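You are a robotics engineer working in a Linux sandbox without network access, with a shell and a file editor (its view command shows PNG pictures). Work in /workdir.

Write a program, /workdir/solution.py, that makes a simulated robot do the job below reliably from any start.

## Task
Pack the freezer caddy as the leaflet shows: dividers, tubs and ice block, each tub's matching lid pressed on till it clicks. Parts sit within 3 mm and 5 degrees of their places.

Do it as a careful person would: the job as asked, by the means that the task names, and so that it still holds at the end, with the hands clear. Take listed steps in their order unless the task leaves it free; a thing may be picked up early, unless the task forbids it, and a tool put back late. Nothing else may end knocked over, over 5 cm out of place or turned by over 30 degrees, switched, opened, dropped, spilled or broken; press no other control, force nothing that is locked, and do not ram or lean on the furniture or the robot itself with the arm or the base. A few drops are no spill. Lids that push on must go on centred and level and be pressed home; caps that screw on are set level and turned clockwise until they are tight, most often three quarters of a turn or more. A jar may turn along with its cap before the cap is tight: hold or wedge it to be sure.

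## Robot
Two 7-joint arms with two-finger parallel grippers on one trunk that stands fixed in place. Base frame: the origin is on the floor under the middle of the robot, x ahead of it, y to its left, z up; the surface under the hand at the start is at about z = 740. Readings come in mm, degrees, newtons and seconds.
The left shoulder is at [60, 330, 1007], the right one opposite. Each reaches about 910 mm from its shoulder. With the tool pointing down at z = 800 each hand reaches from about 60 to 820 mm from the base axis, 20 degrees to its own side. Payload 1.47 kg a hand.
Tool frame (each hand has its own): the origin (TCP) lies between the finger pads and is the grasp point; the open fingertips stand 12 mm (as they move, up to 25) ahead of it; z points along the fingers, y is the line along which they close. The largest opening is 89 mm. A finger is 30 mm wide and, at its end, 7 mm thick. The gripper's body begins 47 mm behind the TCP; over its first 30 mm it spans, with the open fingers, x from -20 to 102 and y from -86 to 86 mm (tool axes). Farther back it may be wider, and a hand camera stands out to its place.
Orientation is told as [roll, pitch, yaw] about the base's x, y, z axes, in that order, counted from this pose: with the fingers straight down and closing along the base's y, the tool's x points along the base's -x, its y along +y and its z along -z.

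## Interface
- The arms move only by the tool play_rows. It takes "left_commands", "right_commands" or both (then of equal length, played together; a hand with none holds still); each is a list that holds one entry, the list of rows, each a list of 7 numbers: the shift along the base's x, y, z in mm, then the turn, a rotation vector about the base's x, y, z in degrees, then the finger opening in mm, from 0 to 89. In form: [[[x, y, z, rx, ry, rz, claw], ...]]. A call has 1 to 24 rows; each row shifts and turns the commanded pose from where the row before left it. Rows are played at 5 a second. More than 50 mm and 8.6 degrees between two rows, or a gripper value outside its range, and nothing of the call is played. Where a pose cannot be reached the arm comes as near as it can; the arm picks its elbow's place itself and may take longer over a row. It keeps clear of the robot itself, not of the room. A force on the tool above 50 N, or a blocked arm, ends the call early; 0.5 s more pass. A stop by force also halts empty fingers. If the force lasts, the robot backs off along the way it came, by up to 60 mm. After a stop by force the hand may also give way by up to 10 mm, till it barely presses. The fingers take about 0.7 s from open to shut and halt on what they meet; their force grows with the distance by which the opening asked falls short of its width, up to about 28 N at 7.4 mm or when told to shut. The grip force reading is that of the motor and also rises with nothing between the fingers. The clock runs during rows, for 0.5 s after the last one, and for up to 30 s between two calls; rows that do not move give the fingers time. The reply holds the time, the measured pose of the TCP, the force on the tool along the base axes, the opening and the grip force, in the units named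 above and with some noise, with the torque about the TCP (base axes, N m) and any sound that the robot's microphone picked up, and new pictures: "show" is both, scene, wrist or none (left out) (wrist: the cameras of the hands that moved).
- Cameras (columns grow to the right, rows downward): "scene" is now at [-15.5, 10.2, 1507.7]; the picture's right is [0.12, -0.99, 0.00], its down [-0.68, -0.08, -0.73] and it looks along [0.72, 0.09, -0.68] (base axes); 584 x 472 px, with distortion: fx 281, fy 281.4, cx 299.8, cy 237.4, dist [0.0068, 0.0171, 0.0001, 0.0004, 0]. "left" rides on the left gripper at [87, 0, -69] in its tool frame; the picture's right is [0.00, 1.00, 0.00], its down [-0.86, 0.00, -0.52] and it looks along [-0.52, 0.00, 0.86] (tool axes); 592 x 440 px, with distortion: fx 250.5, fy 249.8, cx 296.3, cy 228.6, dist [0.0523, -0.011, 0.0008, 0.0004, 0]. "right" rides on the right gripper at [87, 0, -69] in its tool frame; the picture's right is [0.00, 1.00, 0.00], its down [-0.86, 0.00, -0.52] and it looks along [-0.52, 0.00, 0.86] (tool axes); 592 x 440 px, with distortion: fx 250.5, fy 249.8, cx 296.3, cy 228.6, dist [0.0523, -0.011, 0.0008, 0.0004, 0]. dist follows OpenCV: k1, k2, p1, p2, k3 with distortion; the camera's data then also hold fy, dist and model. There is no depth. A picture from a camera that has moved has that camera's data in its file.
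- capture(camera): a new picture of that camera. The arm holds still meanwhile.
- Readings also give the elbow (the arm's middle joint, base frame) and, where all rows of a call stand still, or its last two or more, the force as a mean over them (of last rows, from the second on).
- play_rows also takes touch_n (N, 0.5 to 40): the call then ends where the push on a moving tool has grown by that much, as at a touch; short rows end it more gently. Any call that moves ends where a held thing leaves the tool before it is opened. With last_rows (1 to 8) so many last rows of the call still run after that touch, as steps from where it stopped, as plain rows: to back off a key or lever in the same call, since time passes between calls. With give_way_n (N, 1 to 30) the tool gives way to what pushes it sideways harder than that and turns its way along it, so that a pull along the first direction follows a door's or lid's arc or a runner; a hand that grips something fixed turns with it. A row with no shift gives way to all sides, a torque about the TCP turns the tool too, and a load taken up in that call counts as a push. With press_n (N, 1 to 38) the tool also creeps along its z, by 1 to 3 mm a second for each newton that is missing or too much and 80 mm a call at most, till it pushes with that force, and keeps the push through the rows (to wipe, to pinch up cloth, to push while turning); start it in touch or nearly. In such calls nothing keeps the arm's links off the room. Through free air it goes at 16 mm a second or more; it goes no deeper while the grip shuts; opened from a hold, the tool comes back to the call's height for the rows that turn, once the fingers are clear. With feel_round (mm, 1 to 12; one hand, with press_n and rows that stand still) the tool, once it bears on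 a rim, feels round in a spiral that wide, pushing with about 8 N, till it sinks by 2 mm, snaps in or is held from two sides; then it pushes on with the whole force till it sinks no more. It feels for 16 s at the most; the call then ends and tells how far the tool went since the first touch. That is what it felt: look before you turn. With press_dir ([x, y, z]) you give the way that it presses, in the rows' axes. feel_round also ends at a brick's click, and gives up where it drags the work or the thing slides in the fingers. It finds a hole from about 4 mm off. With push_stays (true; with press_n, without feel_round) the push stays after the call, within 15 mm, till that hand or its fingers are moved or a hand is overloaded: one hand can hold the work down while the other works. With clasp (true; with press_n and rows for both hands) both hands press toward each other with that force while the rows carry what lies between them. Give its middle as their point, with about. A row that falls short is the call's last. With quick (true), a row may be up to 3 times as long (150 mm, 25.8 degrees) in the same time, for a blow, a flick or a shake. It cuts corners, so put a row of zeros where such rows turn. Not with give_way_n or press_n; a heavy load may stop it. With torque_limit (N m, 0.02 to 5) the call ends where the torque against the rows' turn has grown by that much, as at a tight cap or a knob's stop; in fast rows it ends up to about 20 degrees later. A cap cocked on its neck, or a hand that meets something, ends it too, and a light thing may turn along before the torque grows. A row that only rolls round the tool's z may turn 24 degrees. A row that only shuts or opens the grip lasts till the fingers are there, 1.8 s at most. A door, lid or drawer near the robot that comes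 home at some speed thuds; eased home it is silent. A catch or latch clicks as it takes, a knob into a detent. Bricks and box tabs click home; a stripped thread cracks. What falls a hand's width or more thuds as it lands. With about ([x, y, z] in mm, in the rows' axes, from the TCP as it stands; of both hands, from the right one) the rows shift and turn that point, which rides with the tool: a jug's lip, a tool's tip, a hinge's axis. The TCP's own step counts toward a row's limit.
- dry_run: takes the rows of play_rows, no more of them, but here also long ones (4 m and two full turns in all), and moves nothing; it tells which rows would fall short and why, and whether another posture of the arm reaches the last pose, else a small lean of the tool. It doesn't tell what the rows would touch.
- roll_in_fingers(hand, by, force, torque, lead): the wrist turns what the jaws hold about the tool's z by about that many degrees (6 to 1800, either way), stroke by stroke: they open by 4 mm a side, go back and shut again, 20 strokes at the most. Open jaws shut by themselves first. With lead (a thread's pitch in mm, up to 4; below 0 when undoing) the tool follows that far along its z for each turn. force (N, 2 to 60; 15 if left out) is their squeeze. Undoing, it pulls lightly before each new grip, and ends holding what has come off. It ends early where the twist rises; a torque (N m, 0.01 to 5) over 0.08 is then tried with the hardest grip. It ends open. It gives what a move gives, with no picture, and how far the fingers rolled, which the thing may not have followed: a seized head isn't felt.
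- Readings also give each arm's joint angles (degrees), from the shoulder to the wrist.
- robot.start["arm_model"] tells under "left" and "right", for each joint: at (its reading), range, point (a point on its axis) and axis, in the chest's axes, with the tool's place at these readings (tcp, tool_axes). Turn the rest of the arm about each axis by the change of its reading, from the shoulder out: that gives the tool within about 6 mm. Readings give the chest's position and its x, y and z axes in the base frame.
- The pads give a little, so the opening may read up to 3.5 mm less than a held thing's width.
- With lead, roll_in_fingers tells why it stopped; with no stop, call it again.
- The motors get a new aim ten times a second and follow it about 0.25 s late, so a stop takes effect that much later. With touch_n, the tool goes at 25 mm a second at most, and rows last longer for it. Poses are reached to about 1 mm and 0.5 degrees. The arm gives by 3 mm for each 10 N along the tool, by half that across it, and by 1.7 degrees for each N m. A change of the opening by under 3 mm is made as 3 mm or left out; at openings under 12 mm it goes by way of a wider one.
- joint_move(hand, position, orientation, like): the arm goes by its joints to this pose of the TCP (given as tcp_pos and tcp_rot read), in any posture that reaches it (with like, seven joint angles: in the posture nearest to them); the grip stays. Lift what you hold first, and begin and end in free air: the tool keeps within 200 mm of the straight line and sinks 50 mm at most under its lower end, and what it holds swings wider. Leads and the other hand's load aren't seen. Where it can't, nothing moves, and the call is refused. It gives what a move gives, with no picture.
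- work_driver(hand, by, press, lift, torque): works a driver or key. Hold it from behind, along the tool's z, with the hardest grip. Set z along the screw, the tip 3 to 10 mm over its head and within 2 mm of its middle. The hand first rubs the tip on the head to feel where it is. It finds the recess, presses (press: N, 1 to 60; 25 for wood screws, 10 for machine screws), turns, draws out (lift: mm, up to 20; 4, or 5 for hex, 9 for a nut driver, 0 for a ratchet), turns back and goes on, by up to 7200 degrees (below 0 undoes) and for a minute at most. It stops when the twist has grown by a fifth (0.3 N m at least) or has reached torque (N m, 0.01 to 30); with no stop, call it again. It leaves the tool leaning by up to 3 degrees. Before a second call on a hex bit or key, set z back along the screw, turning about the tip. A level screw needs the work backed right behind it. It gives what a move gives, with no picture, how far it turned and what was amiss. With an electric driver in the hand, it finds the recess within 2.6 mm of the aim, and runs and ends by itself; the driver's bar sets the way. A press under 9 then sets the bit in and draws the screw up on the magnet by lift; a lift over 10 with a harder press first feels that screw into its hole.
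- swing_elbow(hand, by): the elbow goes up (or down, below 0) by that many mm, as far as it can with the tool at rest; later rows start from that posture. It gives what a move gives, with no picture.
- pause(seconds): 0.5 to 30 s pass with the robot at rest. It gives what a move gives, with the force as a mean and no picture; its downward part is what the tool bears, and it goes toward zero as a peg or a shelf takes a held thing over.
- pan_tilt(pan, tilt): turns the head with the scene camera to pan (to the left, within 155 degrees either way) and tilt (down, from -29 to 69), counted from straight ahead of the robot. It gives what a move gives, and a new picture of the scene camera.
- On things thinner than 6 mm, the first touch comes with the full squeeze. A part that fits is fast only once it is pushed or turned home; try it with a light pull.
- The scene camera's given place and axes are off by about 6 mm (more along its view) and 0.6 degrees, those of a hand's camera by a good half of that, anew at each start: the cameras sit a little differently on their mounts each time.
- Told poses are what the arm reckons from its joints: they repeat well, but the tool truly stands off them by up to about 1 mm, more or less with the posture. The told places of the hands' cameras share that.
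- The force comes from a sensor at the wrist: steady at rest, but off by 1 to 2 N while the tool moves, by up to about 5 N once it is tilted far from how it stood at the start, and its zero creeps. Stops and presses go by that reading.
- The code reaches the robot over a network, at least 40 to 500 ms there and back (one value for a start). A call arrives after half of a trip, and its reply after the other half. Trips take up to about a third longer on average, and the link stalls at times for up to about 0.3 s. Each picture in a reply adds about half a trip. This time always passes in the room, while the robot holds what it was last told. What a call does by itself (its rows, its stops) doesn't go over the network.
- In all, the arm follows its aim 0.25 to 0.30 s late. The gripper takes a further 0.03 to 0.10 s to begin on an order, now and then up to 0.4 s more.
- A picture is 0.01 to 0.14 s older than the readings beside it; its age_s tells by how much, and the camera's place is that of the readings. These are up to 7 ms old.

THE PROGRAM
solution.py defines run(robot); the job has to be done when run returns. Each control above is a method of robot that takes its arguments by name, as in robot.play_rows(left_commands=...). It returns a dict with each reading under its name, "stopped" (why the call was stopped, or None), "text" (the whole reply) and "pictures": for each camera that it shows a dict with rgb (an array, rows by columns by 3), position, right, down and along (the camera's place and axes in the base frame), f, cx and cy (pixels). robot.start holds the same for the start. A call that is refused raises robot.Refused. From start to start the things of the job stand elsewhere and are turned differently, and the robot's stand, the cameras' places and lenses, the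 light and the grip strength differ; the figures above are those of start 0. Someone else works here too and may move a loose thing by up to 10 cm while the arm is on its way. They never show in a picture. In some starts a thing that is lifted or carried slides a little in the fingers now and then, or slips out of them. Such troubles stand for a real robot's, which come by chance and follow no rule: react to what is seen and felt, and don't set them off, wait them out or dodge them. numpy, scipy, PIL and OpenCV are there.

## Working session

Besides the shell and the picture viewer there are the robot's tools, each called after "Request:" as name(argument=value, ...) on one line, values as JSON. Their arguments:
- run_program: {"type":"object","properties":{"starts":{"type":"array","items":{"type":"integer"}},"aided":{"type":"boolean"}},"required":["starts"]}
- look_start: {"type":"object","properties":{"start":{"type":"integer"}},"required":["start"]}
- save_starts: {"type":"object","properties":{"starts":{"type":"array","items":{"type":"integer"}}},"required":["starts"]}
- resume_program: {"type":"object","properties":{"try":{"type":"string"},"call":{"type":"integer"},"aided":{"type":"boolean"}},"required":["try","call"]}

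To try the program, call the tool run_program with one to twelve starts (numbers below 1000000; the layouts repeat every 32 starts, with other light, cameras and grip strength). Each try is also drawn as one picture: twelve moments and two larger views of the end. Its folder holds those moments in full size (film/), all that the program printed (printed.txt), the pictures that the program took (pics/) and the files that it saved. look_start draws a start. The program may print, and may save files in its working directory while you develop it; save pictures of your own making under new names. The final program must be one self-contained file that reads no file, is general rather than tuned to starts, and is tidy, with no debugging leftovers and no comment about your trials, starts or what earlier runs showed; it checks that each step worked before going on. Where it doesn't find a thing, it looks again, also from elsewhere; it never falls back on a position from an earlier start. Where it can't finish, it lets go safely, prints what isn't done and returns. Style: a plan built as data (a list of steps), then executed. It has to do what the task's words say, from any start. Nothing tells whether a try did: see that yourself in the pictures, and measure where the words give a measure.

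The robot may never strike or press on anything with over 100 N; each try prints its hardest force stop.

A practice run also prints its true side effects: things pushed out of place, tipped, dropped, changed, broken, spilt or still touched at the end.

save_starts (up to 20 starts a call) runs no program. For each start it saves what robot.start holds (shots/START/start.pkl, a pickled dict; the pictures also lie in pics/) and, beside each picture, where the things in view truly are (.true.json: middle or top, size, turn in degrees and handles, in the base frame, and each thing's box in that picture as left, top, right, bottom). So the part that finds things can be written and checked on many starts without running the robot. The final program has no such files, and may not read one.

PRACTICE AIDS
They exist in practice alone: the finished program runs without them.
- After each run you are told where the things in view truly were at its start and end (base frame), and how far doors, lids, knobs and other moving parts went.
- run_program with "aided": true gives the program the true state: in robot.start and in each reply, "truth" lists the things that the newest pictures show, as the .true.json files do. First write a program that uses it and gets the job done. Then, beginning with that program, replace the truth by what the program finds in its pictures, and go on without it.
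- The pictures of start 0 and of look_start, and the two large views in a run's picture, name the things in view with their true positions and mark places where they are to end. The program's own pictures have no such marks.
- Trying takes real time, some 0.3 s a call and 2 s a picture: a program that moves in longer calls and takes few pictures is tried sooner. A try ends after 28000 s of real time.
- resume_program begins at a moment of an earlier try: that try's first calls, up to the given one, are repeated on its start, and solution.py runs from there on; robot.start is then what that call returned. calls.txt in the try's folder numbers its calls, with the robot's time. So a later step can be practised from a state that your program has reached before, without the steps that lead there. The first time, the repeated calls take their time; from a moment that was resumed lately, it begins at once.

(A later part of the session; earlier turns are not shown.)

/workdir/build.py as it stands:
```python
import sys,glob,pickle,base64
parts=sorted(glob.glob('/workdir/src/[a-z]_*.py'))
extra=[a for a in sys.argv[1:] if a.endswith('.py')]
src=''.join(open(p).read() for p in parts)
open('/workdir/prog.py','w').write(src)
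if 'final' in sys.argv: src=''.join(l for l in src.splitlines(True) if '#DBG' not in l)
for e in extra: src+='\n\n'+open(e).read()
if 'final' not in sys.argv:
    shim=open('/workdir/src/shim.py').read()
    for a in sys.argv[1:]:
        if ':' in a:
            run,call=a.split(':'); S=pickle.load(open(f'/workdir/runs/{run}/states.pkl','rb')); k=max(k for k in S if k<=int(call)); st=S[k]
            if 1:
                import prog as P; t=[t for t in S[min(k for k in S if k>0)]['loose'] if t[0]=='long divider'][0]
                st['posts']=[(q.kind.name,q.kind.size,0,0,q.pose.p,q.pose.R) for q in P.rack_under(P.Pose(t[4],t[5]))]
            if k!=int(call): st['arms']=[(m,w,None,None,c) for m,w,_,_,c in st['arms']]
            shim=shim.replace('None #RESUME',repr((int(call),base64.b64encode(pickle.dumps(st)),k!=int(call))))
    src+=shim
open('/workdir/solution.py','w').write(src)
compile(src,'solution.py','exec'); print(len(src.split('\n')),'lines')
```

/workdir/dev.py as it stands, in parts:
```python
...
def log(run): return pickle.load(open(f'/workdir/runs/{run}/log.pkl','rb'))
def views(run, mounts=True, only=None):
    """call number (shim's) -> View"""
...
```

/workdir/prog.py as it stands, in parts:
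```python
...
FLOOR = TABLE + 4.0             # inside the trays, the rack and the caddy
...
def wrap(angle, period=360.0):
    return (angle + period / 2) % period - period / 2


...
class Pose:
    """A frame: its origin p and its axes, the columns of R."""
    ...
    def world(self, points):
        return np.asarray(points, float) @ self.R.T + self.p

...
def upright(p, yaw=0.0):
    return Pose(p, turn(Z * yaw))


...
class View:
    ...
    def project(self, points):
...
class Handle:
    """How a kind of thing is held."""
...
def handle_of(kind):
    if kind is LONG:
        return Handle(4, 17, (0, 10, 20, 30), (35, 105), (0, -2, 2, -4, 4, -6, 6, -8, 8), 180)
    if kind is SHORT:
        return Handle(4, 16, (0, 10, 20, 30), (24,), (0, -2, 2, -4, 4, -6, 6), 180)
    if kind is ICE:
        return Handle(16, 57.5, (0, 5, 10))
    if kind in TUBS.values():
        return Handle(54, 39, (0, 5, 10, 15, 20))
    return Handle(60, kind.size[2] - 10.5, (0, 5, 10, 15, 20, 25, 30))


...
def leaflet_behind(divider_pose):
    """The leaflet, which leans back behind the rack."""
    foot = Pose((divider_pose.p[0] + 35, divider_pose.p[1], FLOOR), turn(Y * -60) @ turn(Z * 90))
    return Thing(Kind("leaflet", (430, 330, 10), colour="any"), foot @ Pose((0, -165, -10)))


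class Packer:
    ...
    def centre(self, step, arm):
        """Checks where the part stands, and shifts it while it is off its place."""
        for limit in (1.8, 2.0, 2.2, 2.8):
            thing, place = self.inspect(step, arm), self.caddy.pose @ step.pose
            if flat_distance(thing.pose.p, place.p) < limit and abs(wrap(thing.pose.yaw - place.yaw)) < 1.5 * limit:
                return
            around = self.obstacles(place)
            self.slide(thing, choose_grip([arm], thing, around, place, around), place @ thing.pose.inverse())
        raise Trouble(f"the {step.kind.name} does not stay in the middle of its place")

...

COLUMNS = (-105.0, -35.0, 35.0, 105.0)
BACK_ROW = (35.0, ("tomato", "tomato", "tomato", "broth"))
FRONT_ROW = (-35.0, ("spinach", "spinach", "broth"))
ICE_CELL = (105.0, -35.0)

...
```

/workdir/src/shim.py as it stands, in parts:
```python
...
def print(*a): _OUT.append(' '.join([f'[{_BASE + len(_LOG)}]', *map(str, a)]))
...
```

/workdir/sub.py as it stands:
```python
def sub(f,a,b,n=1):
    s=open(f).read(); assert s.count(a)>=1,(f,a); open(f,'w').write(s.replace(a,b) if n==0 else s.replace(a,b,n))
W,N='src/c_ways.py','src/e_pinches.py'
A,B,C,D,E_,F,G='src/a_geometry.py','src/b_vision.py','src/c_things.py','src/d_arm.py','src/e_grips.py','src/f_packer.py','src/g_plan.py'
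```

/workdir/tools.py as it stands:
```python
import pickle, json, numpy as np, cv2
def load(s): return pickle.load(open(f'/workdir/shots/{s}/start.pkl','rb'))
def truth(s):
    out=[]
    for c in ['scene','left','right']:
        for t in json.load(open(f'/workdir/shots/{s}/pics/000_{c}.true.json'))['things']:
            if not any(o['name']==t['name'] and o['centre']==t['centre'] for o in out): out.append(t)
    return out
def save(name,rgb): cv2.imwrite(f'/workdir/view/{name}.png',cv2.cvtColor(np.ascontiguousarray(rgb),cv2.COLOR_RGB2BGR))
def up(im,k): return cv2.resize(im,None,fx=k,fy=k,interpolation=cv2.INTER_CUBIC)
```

View /workdir/view/a.png

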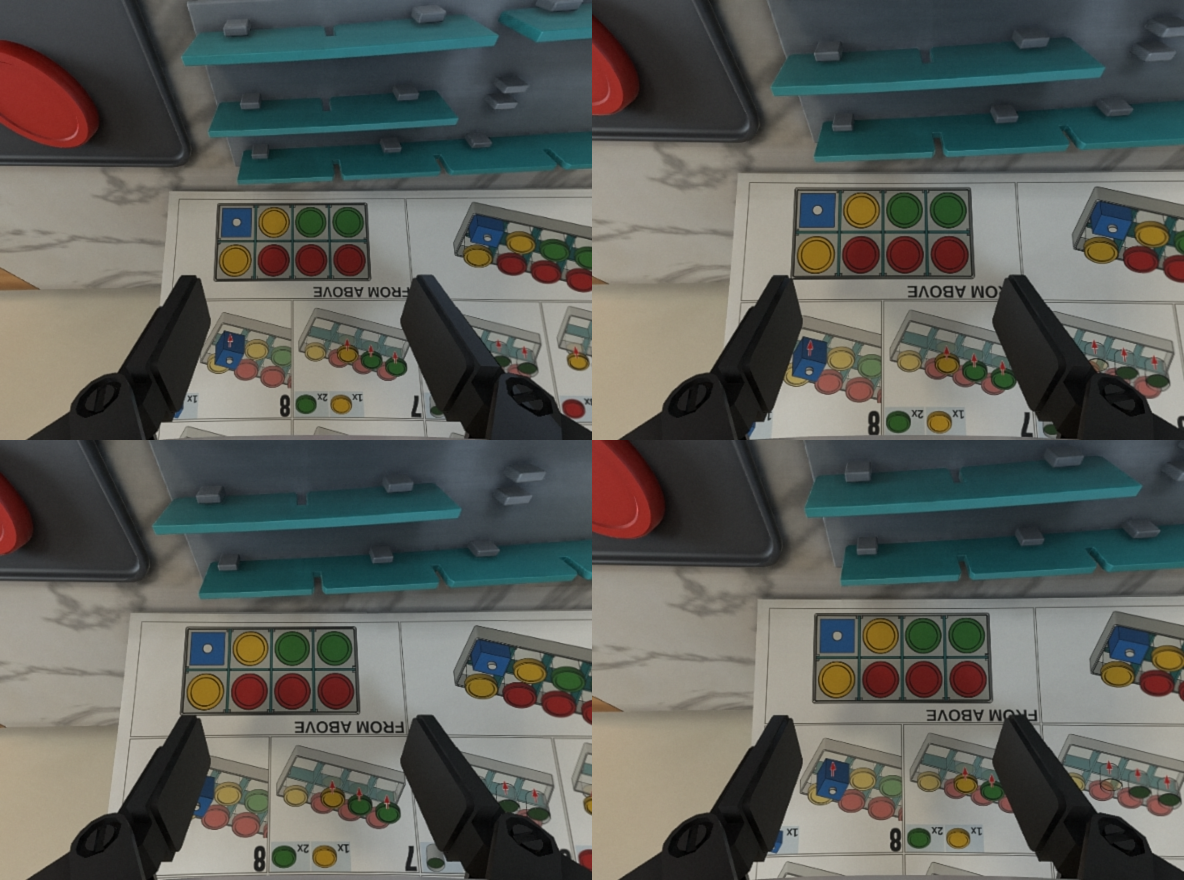

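```bash
cd /workdir && cat > m54.py <<'E'
from dev import *
V=views('036_start90')
rough={3:[(371,281),(214,281),(218,203),(368,203)]}
ims=[]
k=4
uu,vv=np.meshgrid(np.arange(-160,160,1/k),np.arange(90,-90,-1/k))
pose=leaflet_behind(upright((787,1,FLOOR),-87)).pose
ref=None
for n,v in V.items():
    px=v.project(pose.world(np.dstack([-93-uu*.45,107-vv*.45,np.full(uu.shape,10.0)])))
    # undistorted plane picture, large
    U,W=np.meshgrid(np.arange(-220,220,1/k),np.arange(150,-150,-1/k))
    px=v.project(pose.world(np.dstack([-93-U*.45,107-W*.45,np.full(U.shape,10.0)])))
    im=cv2.remap(v.rgb,np.float32(px[...,0]),np.float32(px[...,1]),cv2.INTER_CUBIC)
    # blobs
    hsv=cv2.cvtColor(im,cv2.COLOR_RGB2HSV); m=np.uint8(hsv[...,1]>0.4)
    m=cv2.morphologyEx(m,cv2.MORPH_CLOSE,np.ones((5,5)));m=cv2.morphologyEx(m,cv2.MORPH_OPEN,cv2.getStructuringElement(2,(61,61)))
    cs=[c for c in cv2.findContours(m,cv2.RETR_EXTERNAL,cv2.CHAIN_APPROX_NONE)[0] if 30000<cv2.contourArea(c)<70000]
    P_=np.array([(cv2.moments(c)['m10']/cv2.moments(c)['m00'],cv2.moments(c)['m01']/cv2.moments(c)['m00']) for c in cs])
    P_=P_[np.lexsort((P_[:,0],P_[:,1]>P_[:,1].mean()))]
    nom=np.array([(x,y) for y in (35,-35) for x in (-105,-35,35,105)],float)
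    print(n,len(P_))
    H,_=cv2.findHomography(nom,P_)
    g=cv2.perspectiveTransform(np.dstack([uu,vv]).reshape(1,-1,2),H).reshape(*uu.shape,2)
    print(np.round(cv2.perspectiveTransform(P_[None],np.linalg.inv(H))[0]-nom,2).T)
    ims.append(cv2.remap(im,np.float32(g[...,0]),np.float32(g[...,1]),cv2.INTER_CUBIC))
im=np.mean(ims,0); save('a',np.uint8(np.clip(im*1.5,0,255)))
teal=np.minimum(im[...,1],im[...,2])-im[...,0]; grey=im.mean(2)
xs=uu[0]; ys=vv[:,0]
rows=(np.abs(np.abs(ys)-35)<25)
p=grey[rows].mean(0)
for c in (-142,-70,0,70,142):
    w=np.abs(xs-c)<(3.5 if abs(c)<100 else 5); q=np.maximum(np.min([p[w][0],p[w][-1]])-p[w],0); print('x',c,round((q*xs[w]).sum()/q.sum(),2))
cols=np.min([np.abs(xs-c) for c in (-105,-35,35,105)],0)<25
p=grey[:,cols].mean(1)
for c in (-72,0,72):
    w=np.abs(ys-c)<(3.5 if c==0 else 5); q=np.maximum(np.min([p[w][0],p[w][-1]])-p[w],0); print('y',c,round((q*ys[w]).sum()/q.sum(),2))
E
python3 m54.py
```

```text
3 10Traceback (most recent call last):
  File "/workdir/m54.py", line 23, in <module>
    H,_=cv2.findHomography(nom,P_)
        ~~~~~~~~~~~~~~~~~~^^^^^^^^
cv2.error: OpenCV(4.12.0) /io/opencv/modules/calib3d/src/fundam.cpp:394: error: (-215:Assertion failed) src.checkVector(2) == dst.checkVector(2) in function 'findHomography'
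```

View /workdir/view/a.png

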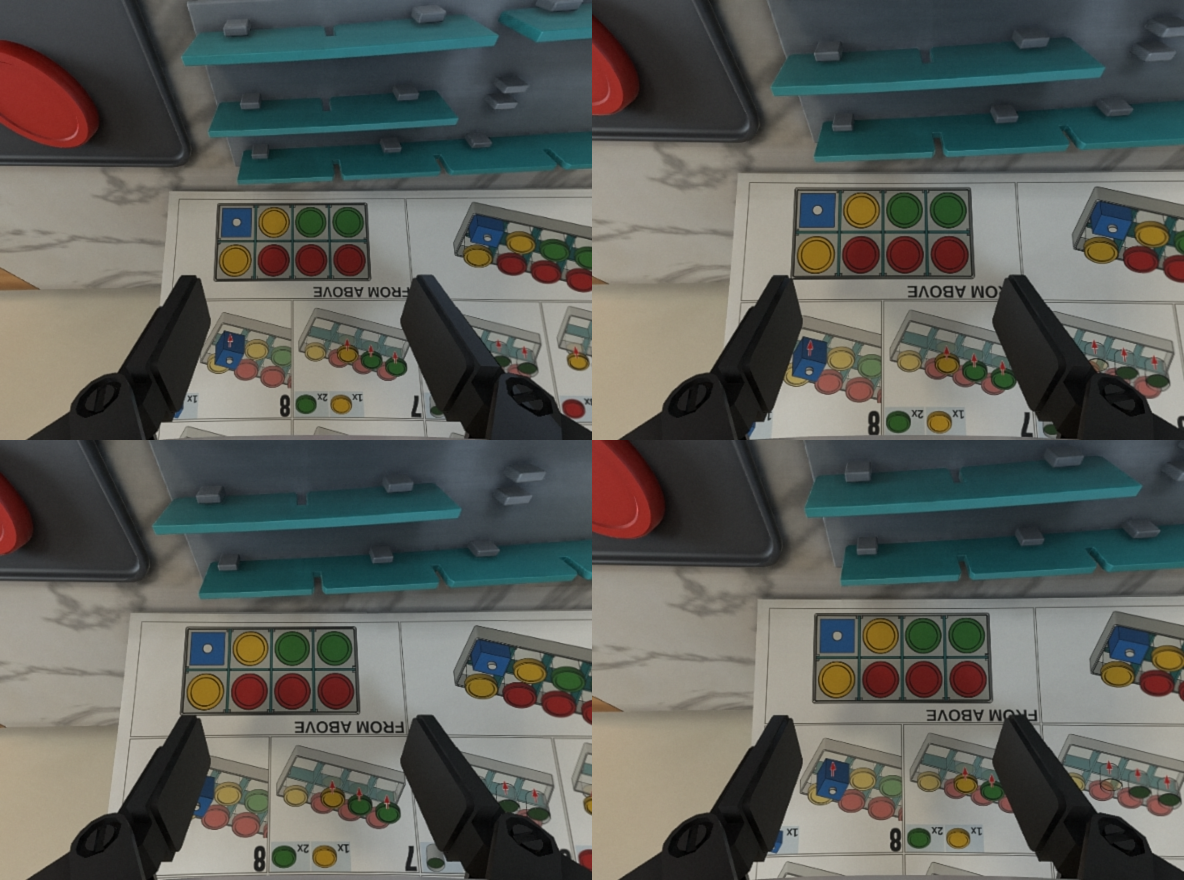

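```bash
cd /workdir && python3 - <<'E'
from sub import *
sub('m54.py',"    P_=P_[np.lexsort","    P_=P_[np.argsort(np.abs(P_[:,1]-np.median(P_[:,1]))+0.1*np.abs(P_[:,0]-np.median(P_[:,0])))[:8]] if len(P_)==8 else P_[np.argsort(P_[:,1])[:8]]\n    P_=P_[np.lexsort")
E
python3 m54.py
```

```text
3 8
[[-0.07  0.25 -0.29  0.11 -0.4   0.87 -0.52  0.06]
 [-0.17 -0.03  0.01  0.2  -0.02  0.46 -0.3  -0.15]]
5 8
[[-0.06  0.25 -0.32  0.13 -0.32  0.74 -0.51  0.09]
 [-0.07 -0.05  0.01  0.12 -0.17  0.52 -0.22 -0.13]]
7 8
[[-0.08  0.24 -0.23  0.07 -0.03  0.22 -0.36  0.17]
 [ 0.1  -0.02  0.   -0.08 -0.3   0.34 -0.02 -0.02]]
9 8
[[-0.04  0.26 -0.39  0.17 -0.3   0.64 -0.38  0.04]
 [-0.06 -0.01 -0.03  0.11  0.    0.19 -0.15 -0.05]]
x -142 -140.16
x -70 -69.85
x 0 -0.37
x 70 69.23
x 142 139.79
y -72 -68.97
y 0 0.07
y 72 68.72
```

View /workdir/view/a.png

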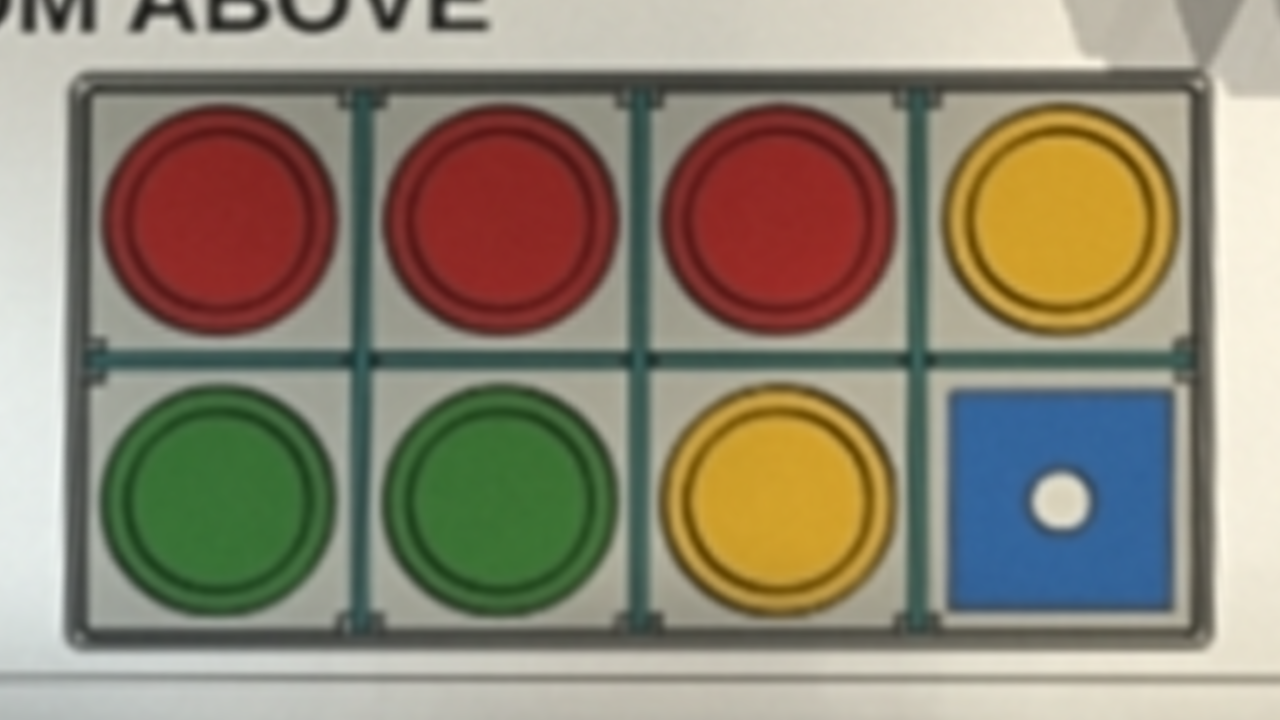

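```bash
cd /workdir && cat > ends.py <<'E'
# ends.py: lines "start cx cy yaw x y x y ..." (true end poses) -> offsets of the tubs/ice/lids from their cells (35,106;36)
import sys,numpy as np
A=[]
for l in sys.stdin:
    v=l.split()
    if not v: continue
    c=np.float64(v[1:3]); a=np.radians(float(v[3])); R=np.array([[np.cos(a),-np.sin(a)],[np.sin(a),np.cos(a)]])
    q=(np.float64(v[4:]).reshape(-1,2)-c)@R
    cell=np.sign(q)*np.c_[np.where(np.abs(q[:,0])>70,106,35),np.full(len(q),36)]
    d=np.linalg.norm(q-cell,axis=1); print(v[0],'max %.1f'%d.max(),np.round(d,1)); A.append((q-cell)*np.sign(q))
A=np.concatenate(A); print('outward mean',A.mean(0).round(2),'rms',np.sqrt((A**2).mean(0)).round(2))
E
cat > e035.txt <<'E'
90 525 -6 93 562 -38 559 30 555 100 491 -43 485 97 488 27 566 -108 495 -113
91 483 4 14 526 -22 457 -38 593 -7 439 30 509 45 576 62 389 -55 373 12
92 549 -59 -85 575 47 588 -91 580 -23 516 -97 511 -28 506 43 591 -163 523 -167
93 583 27 -92 619 60 617 -9 622 131 548 -6 552 133 548 64 614 -77 544 -76
94 521 155 -100 562 183 576 251 550 114 482 127 494 196 506 265 536 45 469 58
95 519 -80 -89 552 -45 555 -115 552 26 484 -116 485 -46 483 23 557 -186 487 -185
96 585 62 -89 621 27 619 97 617 167 550 24 550 165 549 96 621 -45 552 -45
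97 572 -39 -83 595 70 612 -70 603 1 541 -79 526 61 535 -7 620 -139 551 -147
98 529 95 170 570 123 431 148 500 134 557 54 419 77 490 67 638 111 627 42
99 544 56 -82 564 164 592 -44 495 155 505 85 514 16 524 -52 573 95 583 26
132 590 158 -95 622 119 629 188 636 260 616 50 565 265 560 196 551 125 547 57
133 588 2 -92 625 37 623 -33 626 105 552 -31 557 107 555 39 621 -104 552 -101
E
python3 ends.py < e035.txt; python3 -c "
import json;print(json.load(open('shots/0/pics/000_scene.true.json'))[:3] if isinstance(json.load(open('shots/0/pics/000_scene.true.json')),list) else list(json.load(open('shots/0/pics/000_scene.true.json')).items())[:1])" | cut -c1-900
```

```text
90 max 2.0 [1.3 0.8 1.8 0.2 1.8 0.8 2.  0.8]
91 max 2.8 [0.6 1.6 2.3 1.4 2.5 2.8 1.6 2. ]
92 max 3.5 [2.8 0.3 2.7 0.2 1.2 2.2 3.5 1. ]
93 max 3.4 [1.4 0.8 1.  2.3 1.7 0.8 3.4 1.8]
94 max 2.5 [0.6 2.4 0.5 2.5 2.4 2.1 2.1 2.2]
95 max 3.0 [2.5 0.9 1.3 0.5 2.6 3.  0.7 2.7]
96 max 3.7 [0.9 1.5 2.7 2.4 3.7 0.7 2.5 1.2]
97 max 3.4 [0.6 0.6 1.  1.  2.8 3.4 1.  2.4]
98 max 2.6 [1.4 0.9 2.6 0.6 1.1 2.2 1.9 0.9]
99 max 2.4 [2.2 2.4 1.7 1.7 0.8 2.2 1.9 1.6]
132 max 2.8 [1.3 1.7 1.  1.  2.4 2.8 1.3 2.6]
133 max 4.0 [1.3 1.3 2.4 1.4 2.5 1.9 1.4 4. ]
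outward mean [-0.53 -1.11] rms [1.19 1.51]
[('time_s', 0.0)]
```

```bash
cd /workdir && python3 -c "
import json;d=json.load(open('shots/0/pics/000_scene.true.json'));print(d.keys());print(d['things'][:2] if 'things' in d else d)" | cut -c1-700
cat > m55.py <<'E'
# final-check measurements (OFF) against the true end offsets
import sys,re,pickle,numpy as np
from dev import *
batch=sys.argv[1]; rows=[]; stands=[]
for l in open(f'e{batch}.txt'):
    v=l.split(); s=v[0]
    c=np.float64(v[1:3]); yaw=float(v[3])
    S=pickle.load(open(f'runs/{batch}_start{s}/states.pkl','rb')); mine=Pose(*S[max(S)]['caddy'][4:6]).yaw
    yaw=mine+wrap(yaw-mine,180); a=np.radians(yaw); R=np.array([[np.cos(a),-np.sin(a)],[np.sin(a),np.cos(a)]])
    q=(np.float64(v[4:]).reshape(-1,2)-c)@R
    last={}; n={}
    for t in open(f'runs/{batch}_start{s}/out.txt'):
        m=re.search(r'STEP (\d+) the (.*) at (-?\d+), (-?\d+)',t)
        if m: k=int(m[1]); name=m[2]; cell=(int(m[3]),int(m[4]))
        m=re.search(r'OFF \[(.*)\]',t)
        if m and 'divider' not in name and 'lid' not in name:
            o=np.float64(m[1].split())
            if k>=19: n.setdefault(cell,[]).append(o); last[cell]=o
            else: stands.append([*cell,*o[:3]])
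    for cell,o in last.items():
        d=q-cell; i=np.linalg.norm(d,axis=1).argmin()
        if np.linalg.norm(d[i])<8: rows.append([int(s),*cell,*d[i],*o[:3],len(n[cell]),*n[cell][0][:2]])
A=np.array(rows); B=np.array(stands)
print('stand OFF mean',B[:,2:].mean(0),'sd',B[:,2:].std(0),len(B))
print('first check mean',A[:,9:11].mean(0),'sd',A[:,9:11].std(0),'slides',(A[:,8]-1).sum())
print('last check mean',A[:,5:8].mean(0),'sd',A[:,5:8].std(0))
print('true mean',A[:,3:5].mean(0),'sd',A[:,3:5].std(0))
E=A[:,5:7]-A[:,3:5]; print('measured-true mean',E.mean(0),'sd',E.std(0))
for cell in sorted({tuple(r[1:3]) for r in A}):
    w=(A[:,1:3]==cell).all(1); print(np.int32(cell),'err',E[w].mean(0),E[w].std(0),'true',A[w,3:5].mean(0),'dz',A[w,7].mean().round(2))
E
python3 m55.py 035
```

```text
dict_keys(['time_s', 'things'])
[{'name': 'freezer caddy', 'centre': [584.0, 62.0, 758.0], 'size': [288.0, 148.0, 36.0], 'yaw': -89.0, 'tilt': 0, 'foot_top_z': [740.0, 776.0], 'box': [258, 257, 348, 303]}, {'name': 'long divider', 'centre': [785.0, 57.0, 762.0], 'size': [279.0, 4.0, 36.0], 'yaw': -84.0, 'tilt': 0, 'foot_top_z': [744.0, 780.0], 'box': [274, 234, 346, 241]}]
stand OFF mean [ 0.06  0.07 -1.09] sd [0.51 0.56 0.5 ] 98
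first check mean [0.57 0.08] sd [0.85 0.9 ] slides 17.0
last check mean [ 0.31  0.16 -0.7 ] sd [0.74 0.67 0.51]
true mean [0.23 0.27] sd [0.88 0.99]
measured-true mean [ 0.08 -0.1 ] sd [0.54 0.67]
[-105  -35] err [ 0.23 -0.45] [0.48 0.6 ] true [0.37 0.65] dz -0.93
[-105   35] err [ 0.07 -0.31] [0.33 0.65] true [0.33 0.57] dz -0.58
[-35 -35] err [ 0.07 -0.39] [0.49 0.43] true [0.01 0.68] dz -1.04
[-35  35] err [ 0.08 -0.18] [0.47 0.39] true [ 0.34 -0.07] dz -0.54
[ 35 -35] err [-0.07  0.18] [0.38 0.53] true [ 0.37 -0.32] dz -0.58
[35 35] err [-0.1  -0.02] [0.52 0.32] true [0.17 0.34] dz -0.5
[105 -35] err [ 0.49 -0.03] [0.48 0.97] true [-0.15  0.49] dz -1.09
[105  35] err [-0.17  0.35] [0.77 0.74] true [ 0.42 -0.22] dz -0.31
```

```bash
cd /workdir && python3 - <<'E'
import re,glob,numpy as np
np.set_printoptions(precision=1,suppress=True,linewidth=160)
seqs=[]
for f in sorted(glob.glob('runs/03[125]*/out.txt')):
    cur=None
    for t in open(f):
        m=re.search(r'STEP (\d+) the (.*) at',t)
        if m: cur=[]; seqs.append((f,int(m[1]),m[2],cur))
        m=re.search(r'OFF \[(.*)\]',t)
        if m: cur.append(np.float64(m[1].split()))
S=[(f,k,n,c) for f,k,n,c in seqs if len(c)>1 and k>3 and 'lid' not in n]
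after=np.array([np.hypot(*c[1][:2]) for f,k,n,c in S]); print(len(S),'after first slide',np.sort(after))
print([ (k,np.round([np.hypot(*o[:2]) for o in c],1).tolist()) for f,k,n,c in S if len(c)>2])
for k in range(19,27):
    A=np.array([c[0] for f,kk,n,c in seqs if kk==k and c]); print(k,[n for f,kk,n,c in seqs if kk==k][0],A.mean(0),A.std(0),(np.hypot(A[:,0],A[:,1])>1.5).mean().round(2),np.hypot(A[:,0],A[:,1]).max().round(1), np.abs(A[:,3]).max())
E
```

```text
51 after first slide [0.2 0.2 0.2 0.3 0.3 0.3 0.3 0.3 0.3 0.3 0.4 0.5 0.5 0.5 0.5 0.6 0.6 0.6 0.7 0.7 0.7 0.8 0.8 0.8 0.9 0.9 0.9 1.  1.  1.  1.  1.  1.1 1.1 1.2 1.2 1.2 1.2 1.3
 1.4 1.4 1.5 1.5 1.6 1.6 1.6 1.6 1.8 1.8 6.7 7.1]
[(18, [2.9, 6.7, 0.3]), (18, [2.8, 7.1, 1.4])]
19 closed broth tub [ 0.7 -0.3 -0.3  0. ] [0.9 0.8 0.6 0. ] 0.29 3.1 0.0
20 ice block [ 0.5  0.2 -1.  -0. ] [0.9 0.8 0.6 0.4] 0.29 2.5 1.25
21 closed tomato tub [ 0.1  0.  -0.4  0. ] [0.7 0.8 0.4 0. ] 0.18 2.2 0.0
22 closed broth tub [ 0.3 -0.3 -0.5  0. ] [0.9 0.8 0.4 0. ] 0.25 2.9 0.0
23 closed tomato tub [ 0.8  0.1 -0.4  0. ] [0.9 1.5 0.4 0. ] 0.43 6.4 0.0
24 closed spinach tub [ 0.1  0.5 -1.   0. ] [0.7 1.3 0.4 0. ] 0.39 4.8 0.0
25 closed tomato tub [ 0.6  0.4 -0.7  0. ] [0.9 2.  0.4 0. ] 0.39 9.4 0.0
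26 closed spinach tub [ 0.5  0.2 -1.   0. ] [0.8 1.2 0.4 0. ] 0.29 3.9 0.0
```

```bash
cd /workdir && for f in runs/03[125]*/out.txt; do awk -v f=$f '/STEP 18/{on=1} /STEP 19/{on=0} on&&/OFF/{n++} on{buf=buf "\n" $0} END{if(n>2) print f buf}' $f; done | grep -v "sighting\|tray\|elbow\|silh\|outline\|marks\|level" | cut -c1-150 | tail -70
```

```text
runs/032_start121/out.txt
[502] STEP 18 the ice block at 105, -35 mm from the caddy's middle
[503]    take left cost 0.7 at [511.27 164.94 744.  ] tilt [0. 0. 0.] 159.34974680263025
[505]    spot [-0.39 -0.35  0.71 -0.16] 0.92 80
[508]    spot [ 0.25  0.34  0.48 -0.31] 1.0 49
[509]    gripped 15.1 27.9 [0.2 0.1 0.4] [ 0.23 -0.09  0.26]
[510]    weighs 1.8
[513]    in hand [ 0.84  0.91  0.05  0.    0.   -0.46] 0.97 67 slid [ 1.67  1.04 -0.11  0.    0.88 -0.48] 0.99 [0.35 0.72]
[513]    caddy [ 1.66 -1.02 -0.57 -0.03] 0.87 179 [0.1  0.07 0.05]
[515]    in hand [-0.09  0.25  0.08  0.    0.   -0.35] 0.88 61 slid [ 0.75  0.33  0.15  0.    1.3  -0.37] 0.88 [0.35 0.78]
[516]    lowered [ 0.26 -0.21  0.5 ] [ 0.18 -0.08 -0.25] [0.3 0.7 0.6]
[520]    caddy [ 0.23  0.18 -0.5   0.05] 0.84 158 [0.1  0.07 0.07]
[520]    OFF [ 2.58 -1.29  0.02  0.38] 0.43 35
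[522]    caddy [ 0.32 -0.25 -0.08 -0.06] 0.89 209 [0.13 0.07 0.05]
[522]    OFF [ 6.58 -1.47 -0.17 -0.15] 0.85 81
[525]    spot [-1.88  0.6  -0.65 -0.06] 0.73 32
[526]    gripped 15.6 27.7 [0.6 0.4 0.4] [ 0.06 -0.39  0.34]
[532]    caddy [-1.1   0.11 -0.13  0.03] 0.91 201 [0.1  0.09 0.06]
[532]    OFF [-0.15 -0.29 -1.26  0.04] 1.0 80
runs/032_start64/out.txt
[536] STEP 18 the ice block at 105, -35 mm from the caddy's middle
[537]    take left cost 0.1 at [566.09 275.68 744.  ] tilt [0. 0. 0.] 174.03435136250465
[539]    spot [-0.3  -0.52  0.72 -0.51] 0.85 86
[542]    spot [ 0.49 -0.02  0.57 -0.67] 1.0 47
[543]    gripped 15.5 28.1 [-0.2  0.2  0.5] [-0.13  0.01  0.66]
[544]    weighs 1.8
[547]    in hand [ 1.38 -0.68  0.4   0.    0.   -0.28] 1.0 56 slid [ 1.92 -0.72  0.58  0.    0.96 -0.26] 1.0 [0.33 1.08]
[547]    caddy [ 2.3   1.26  0.12 -0.23] 0.9 152 [0.09 0.17 0.09]
[549]    in hand [ 0.    0.41  0.22  0.    0.   -0.39] 0.96 54 slid [ 0.5   0.37  0.36  0.    0.92 -0.43] 1.0 [0.33 1.13]
[550]    lowered [ 0.87  0.19 -0.1 ] [ 0.02 -0.1  -0.29] [-0.3  0.5  0.3]
[554]    caddy [ 0.01 -0.48  0.49  0.11] 0.72 152 [0.12 0.1  0.07]
[554]    OFF [ 2.79 -0.55 -0.27 -0.67] 0.28 23
[556]    caddy [0.52 0.2  0.56 0.17] 0.79 93 [0.38 0.18 0.13]
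[556]    OFF [ 1.41 -6.93 -0.51  0.02] 0.56 49
[559]    spot [-0.28 -0.94  0.22  0.74] 0.56 25
[560]    gripped 16.0 28.2 [0.  0.2 1.1] [ 0.11 -0.46  0.86]
[566]    caddy [-0.94 -0.23  0.23 -0.14] 0.9 233 [0.09 0.07 0.05]
[566]    OFF [ 1.15 -0.88 -0.84  0.18] 0.85 58
```

```bash
cd /workdir && python3 - <<'E'
import re,glob,numpy as np
from dev import *
rows=[]
for f in sorted(glob.glob('runs/03[0125]*/out.txt')):
    k=None; L=None; g=None
    for t in open(f):
        m=re.search(r'STEP (\d+)',t)
        if m: k=int(m[1])
        if k!=18: continue
        m=re.match(r'\[(\d+)\]\s+gripped',t)
        if m and g is None:
            L=L or log(f.split('/')[1]); i=int(m[1])-1; side='left' if 'left_commands' in L[i][1] else 'right'
            g=[L[i][2][side+'_ft_force'][2]-L[i-3][2][side+'_ft_force'][2],L[i-2][2][side+'_ft_force'][2]-L[i-3][2][side+'_ft_force'][2],L[i][2][side+'_tcp_pos'][2],L[i][2][side+'_tcp_pos'][2]-L[i-2][2][side+'_tcp_pos'][2],abs(L[i][2][side+'_tcp_rot'][1])]
        m=re.search(r'OFF \[(.*)\]',t)
        if m and g:
            o=np.float64(m[1].split()); rows.append([int(f.split('start')[1].split('/')[0]),*g,np.hypot(*o[:2])]); break
A=np.array(rows); print('start dF_grip dF_lowered z dz tilt off'); print(A[np.argsort(-A[:,-1])][:10]); print(A.mean(0)); print(np.sort(A[:,1]))
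for run,c in (('032_start121',516),('032_start64',550)):
    L=log(run)
    for i in range(c-2,c+3): print(run,i+1,L[i][2].get('left_tcp_pos'),L[i][2].get('left_tcp_rot'),L[i][2].get('left_ft_force'),L[i][2].get('left_finger_gap'),L[i][2].get('stopped'))
E
```

```text
start dF_grip dF_lowered z dz tilt off
[[ 88.     2.5    0.7  828.1    1.     0.2    5.75]
 [ 68.     1.2    1.4  827.6    0.6    0.1    5.33]
 [ 57.     0.     0.1  826.8    0.2    0.1    4.65]
 [121.     0.3    0.1  827.     0.3    0.     2.88]
 [ 64.     1.     0.3  827.4    0.5    0.1    2.84]
 [ 84.     0.1   -0.2  827.     0.     0.1    2.35]
 [ 86.     1.6   -0.1  827.6    0.9    0.1    2.11]
 [ 96.     1.     0.1  827.2    0.6    0.1    2.1 ]
 [ 74.     2.2    0.5  827.2    0.8    0.2    1.33]
 [ 78.     2.4    0.1  827.8    0.8    0.2    1.1 ]]
[ 84.55   1.55   0.18 827.44   0.65   0.5    1.18]
[-0.2  0.   0.   0.1  0.1  0.3  0.4  0.5  0.7  0.8  1.   1.   1.   1.2  1.3  1.3  1.3  1.4  1.6  1.6  1.6  1.6  1.7  1.8  2.1  2.1  2.1  2.2  2.2  2.3  2.3  2.3  2.4  2.4  2.5  2.7  2.8  2.9  3.2
  3.4]
032_start121 515 None None None None None
032_start121 516 [503.7, -160.2, 827.5] [-0.2, 0.0, 157.5] [0.3, 0.7, 0.6] 15.1 None
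032_start121 517 [503.7, -160.3, 826.3] [-0.1, 0.0, 158.0] [-0.1, 0.5, 1.0] 35.5 None
032_start121 518 [503.8, -159.9, 841.0] [-0.1, 0.0, 158.0] [0.1, 0.2, 0.0] 35.5 None
032_start121 519 [465.3, -145.5, 893.1] [-0.2, 0.0, 158.0] [-0.1, 0.4, 0.2] 88.7 None
032_start64 549 None None None None None
032_start64 550 [555.3, -47.0, 827.3] [-0.1, 0.0, 101.3] [-0.3, 0.5, 0.3] 15.5 None
032_start64 551 [554.6, -47.0, 826.5] [0.0, 0.0, 101.3] [-0.4, 0.1, -0.2] 36.0 None
032_start64 552 [554.9, -46.9, 841.4] [-0.1, 0.0, 101.3] [-0.4, 0.2, -0.6] 36.0 None
032_start64 553 [546.3, -7.2, 893.1] [-0.1, 0.0, 101.3] [-0.2, 0.2, -0.7] 88.8 None
```

```bash
cd /workdir && python3 - <<'E'
from sub import *
sub(G,"""COLUMNS = (-105.0, -35.0, 35.0, 105.0)
BACK_ROW = (35.0, ("tomato", "tomato", "tomato", "broth"))
FRONT_ROW = (-35.0, ("spinach", "spinach", "broth"))
ICE_CELL = (105.0, -35.0)""","""COLUMNS = (-106.0, -35.0, 35.0, 106.0)          # the leaflet shows each part in the middle of its cell
BACK_ROW = (36.0, ("tomato", "tomato", "tomato", "broth"))
FRONT_ROW = (-36.0, ("spinach", "spinach", "broth"))
ICE_CELL = (106.0, -36.0)""")
sub(E_,"Handle(16, 57.5, (0, 5, 10))","Handle(16, 59, (0, 5, 10))")
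sub(F,"for limit in (1.8, 2.0, 2.2, 2.8):","for limit in (1.5, 1.7, 2.0, 2.3):")
E
python3 build.py
```

```text
1979 lines
```

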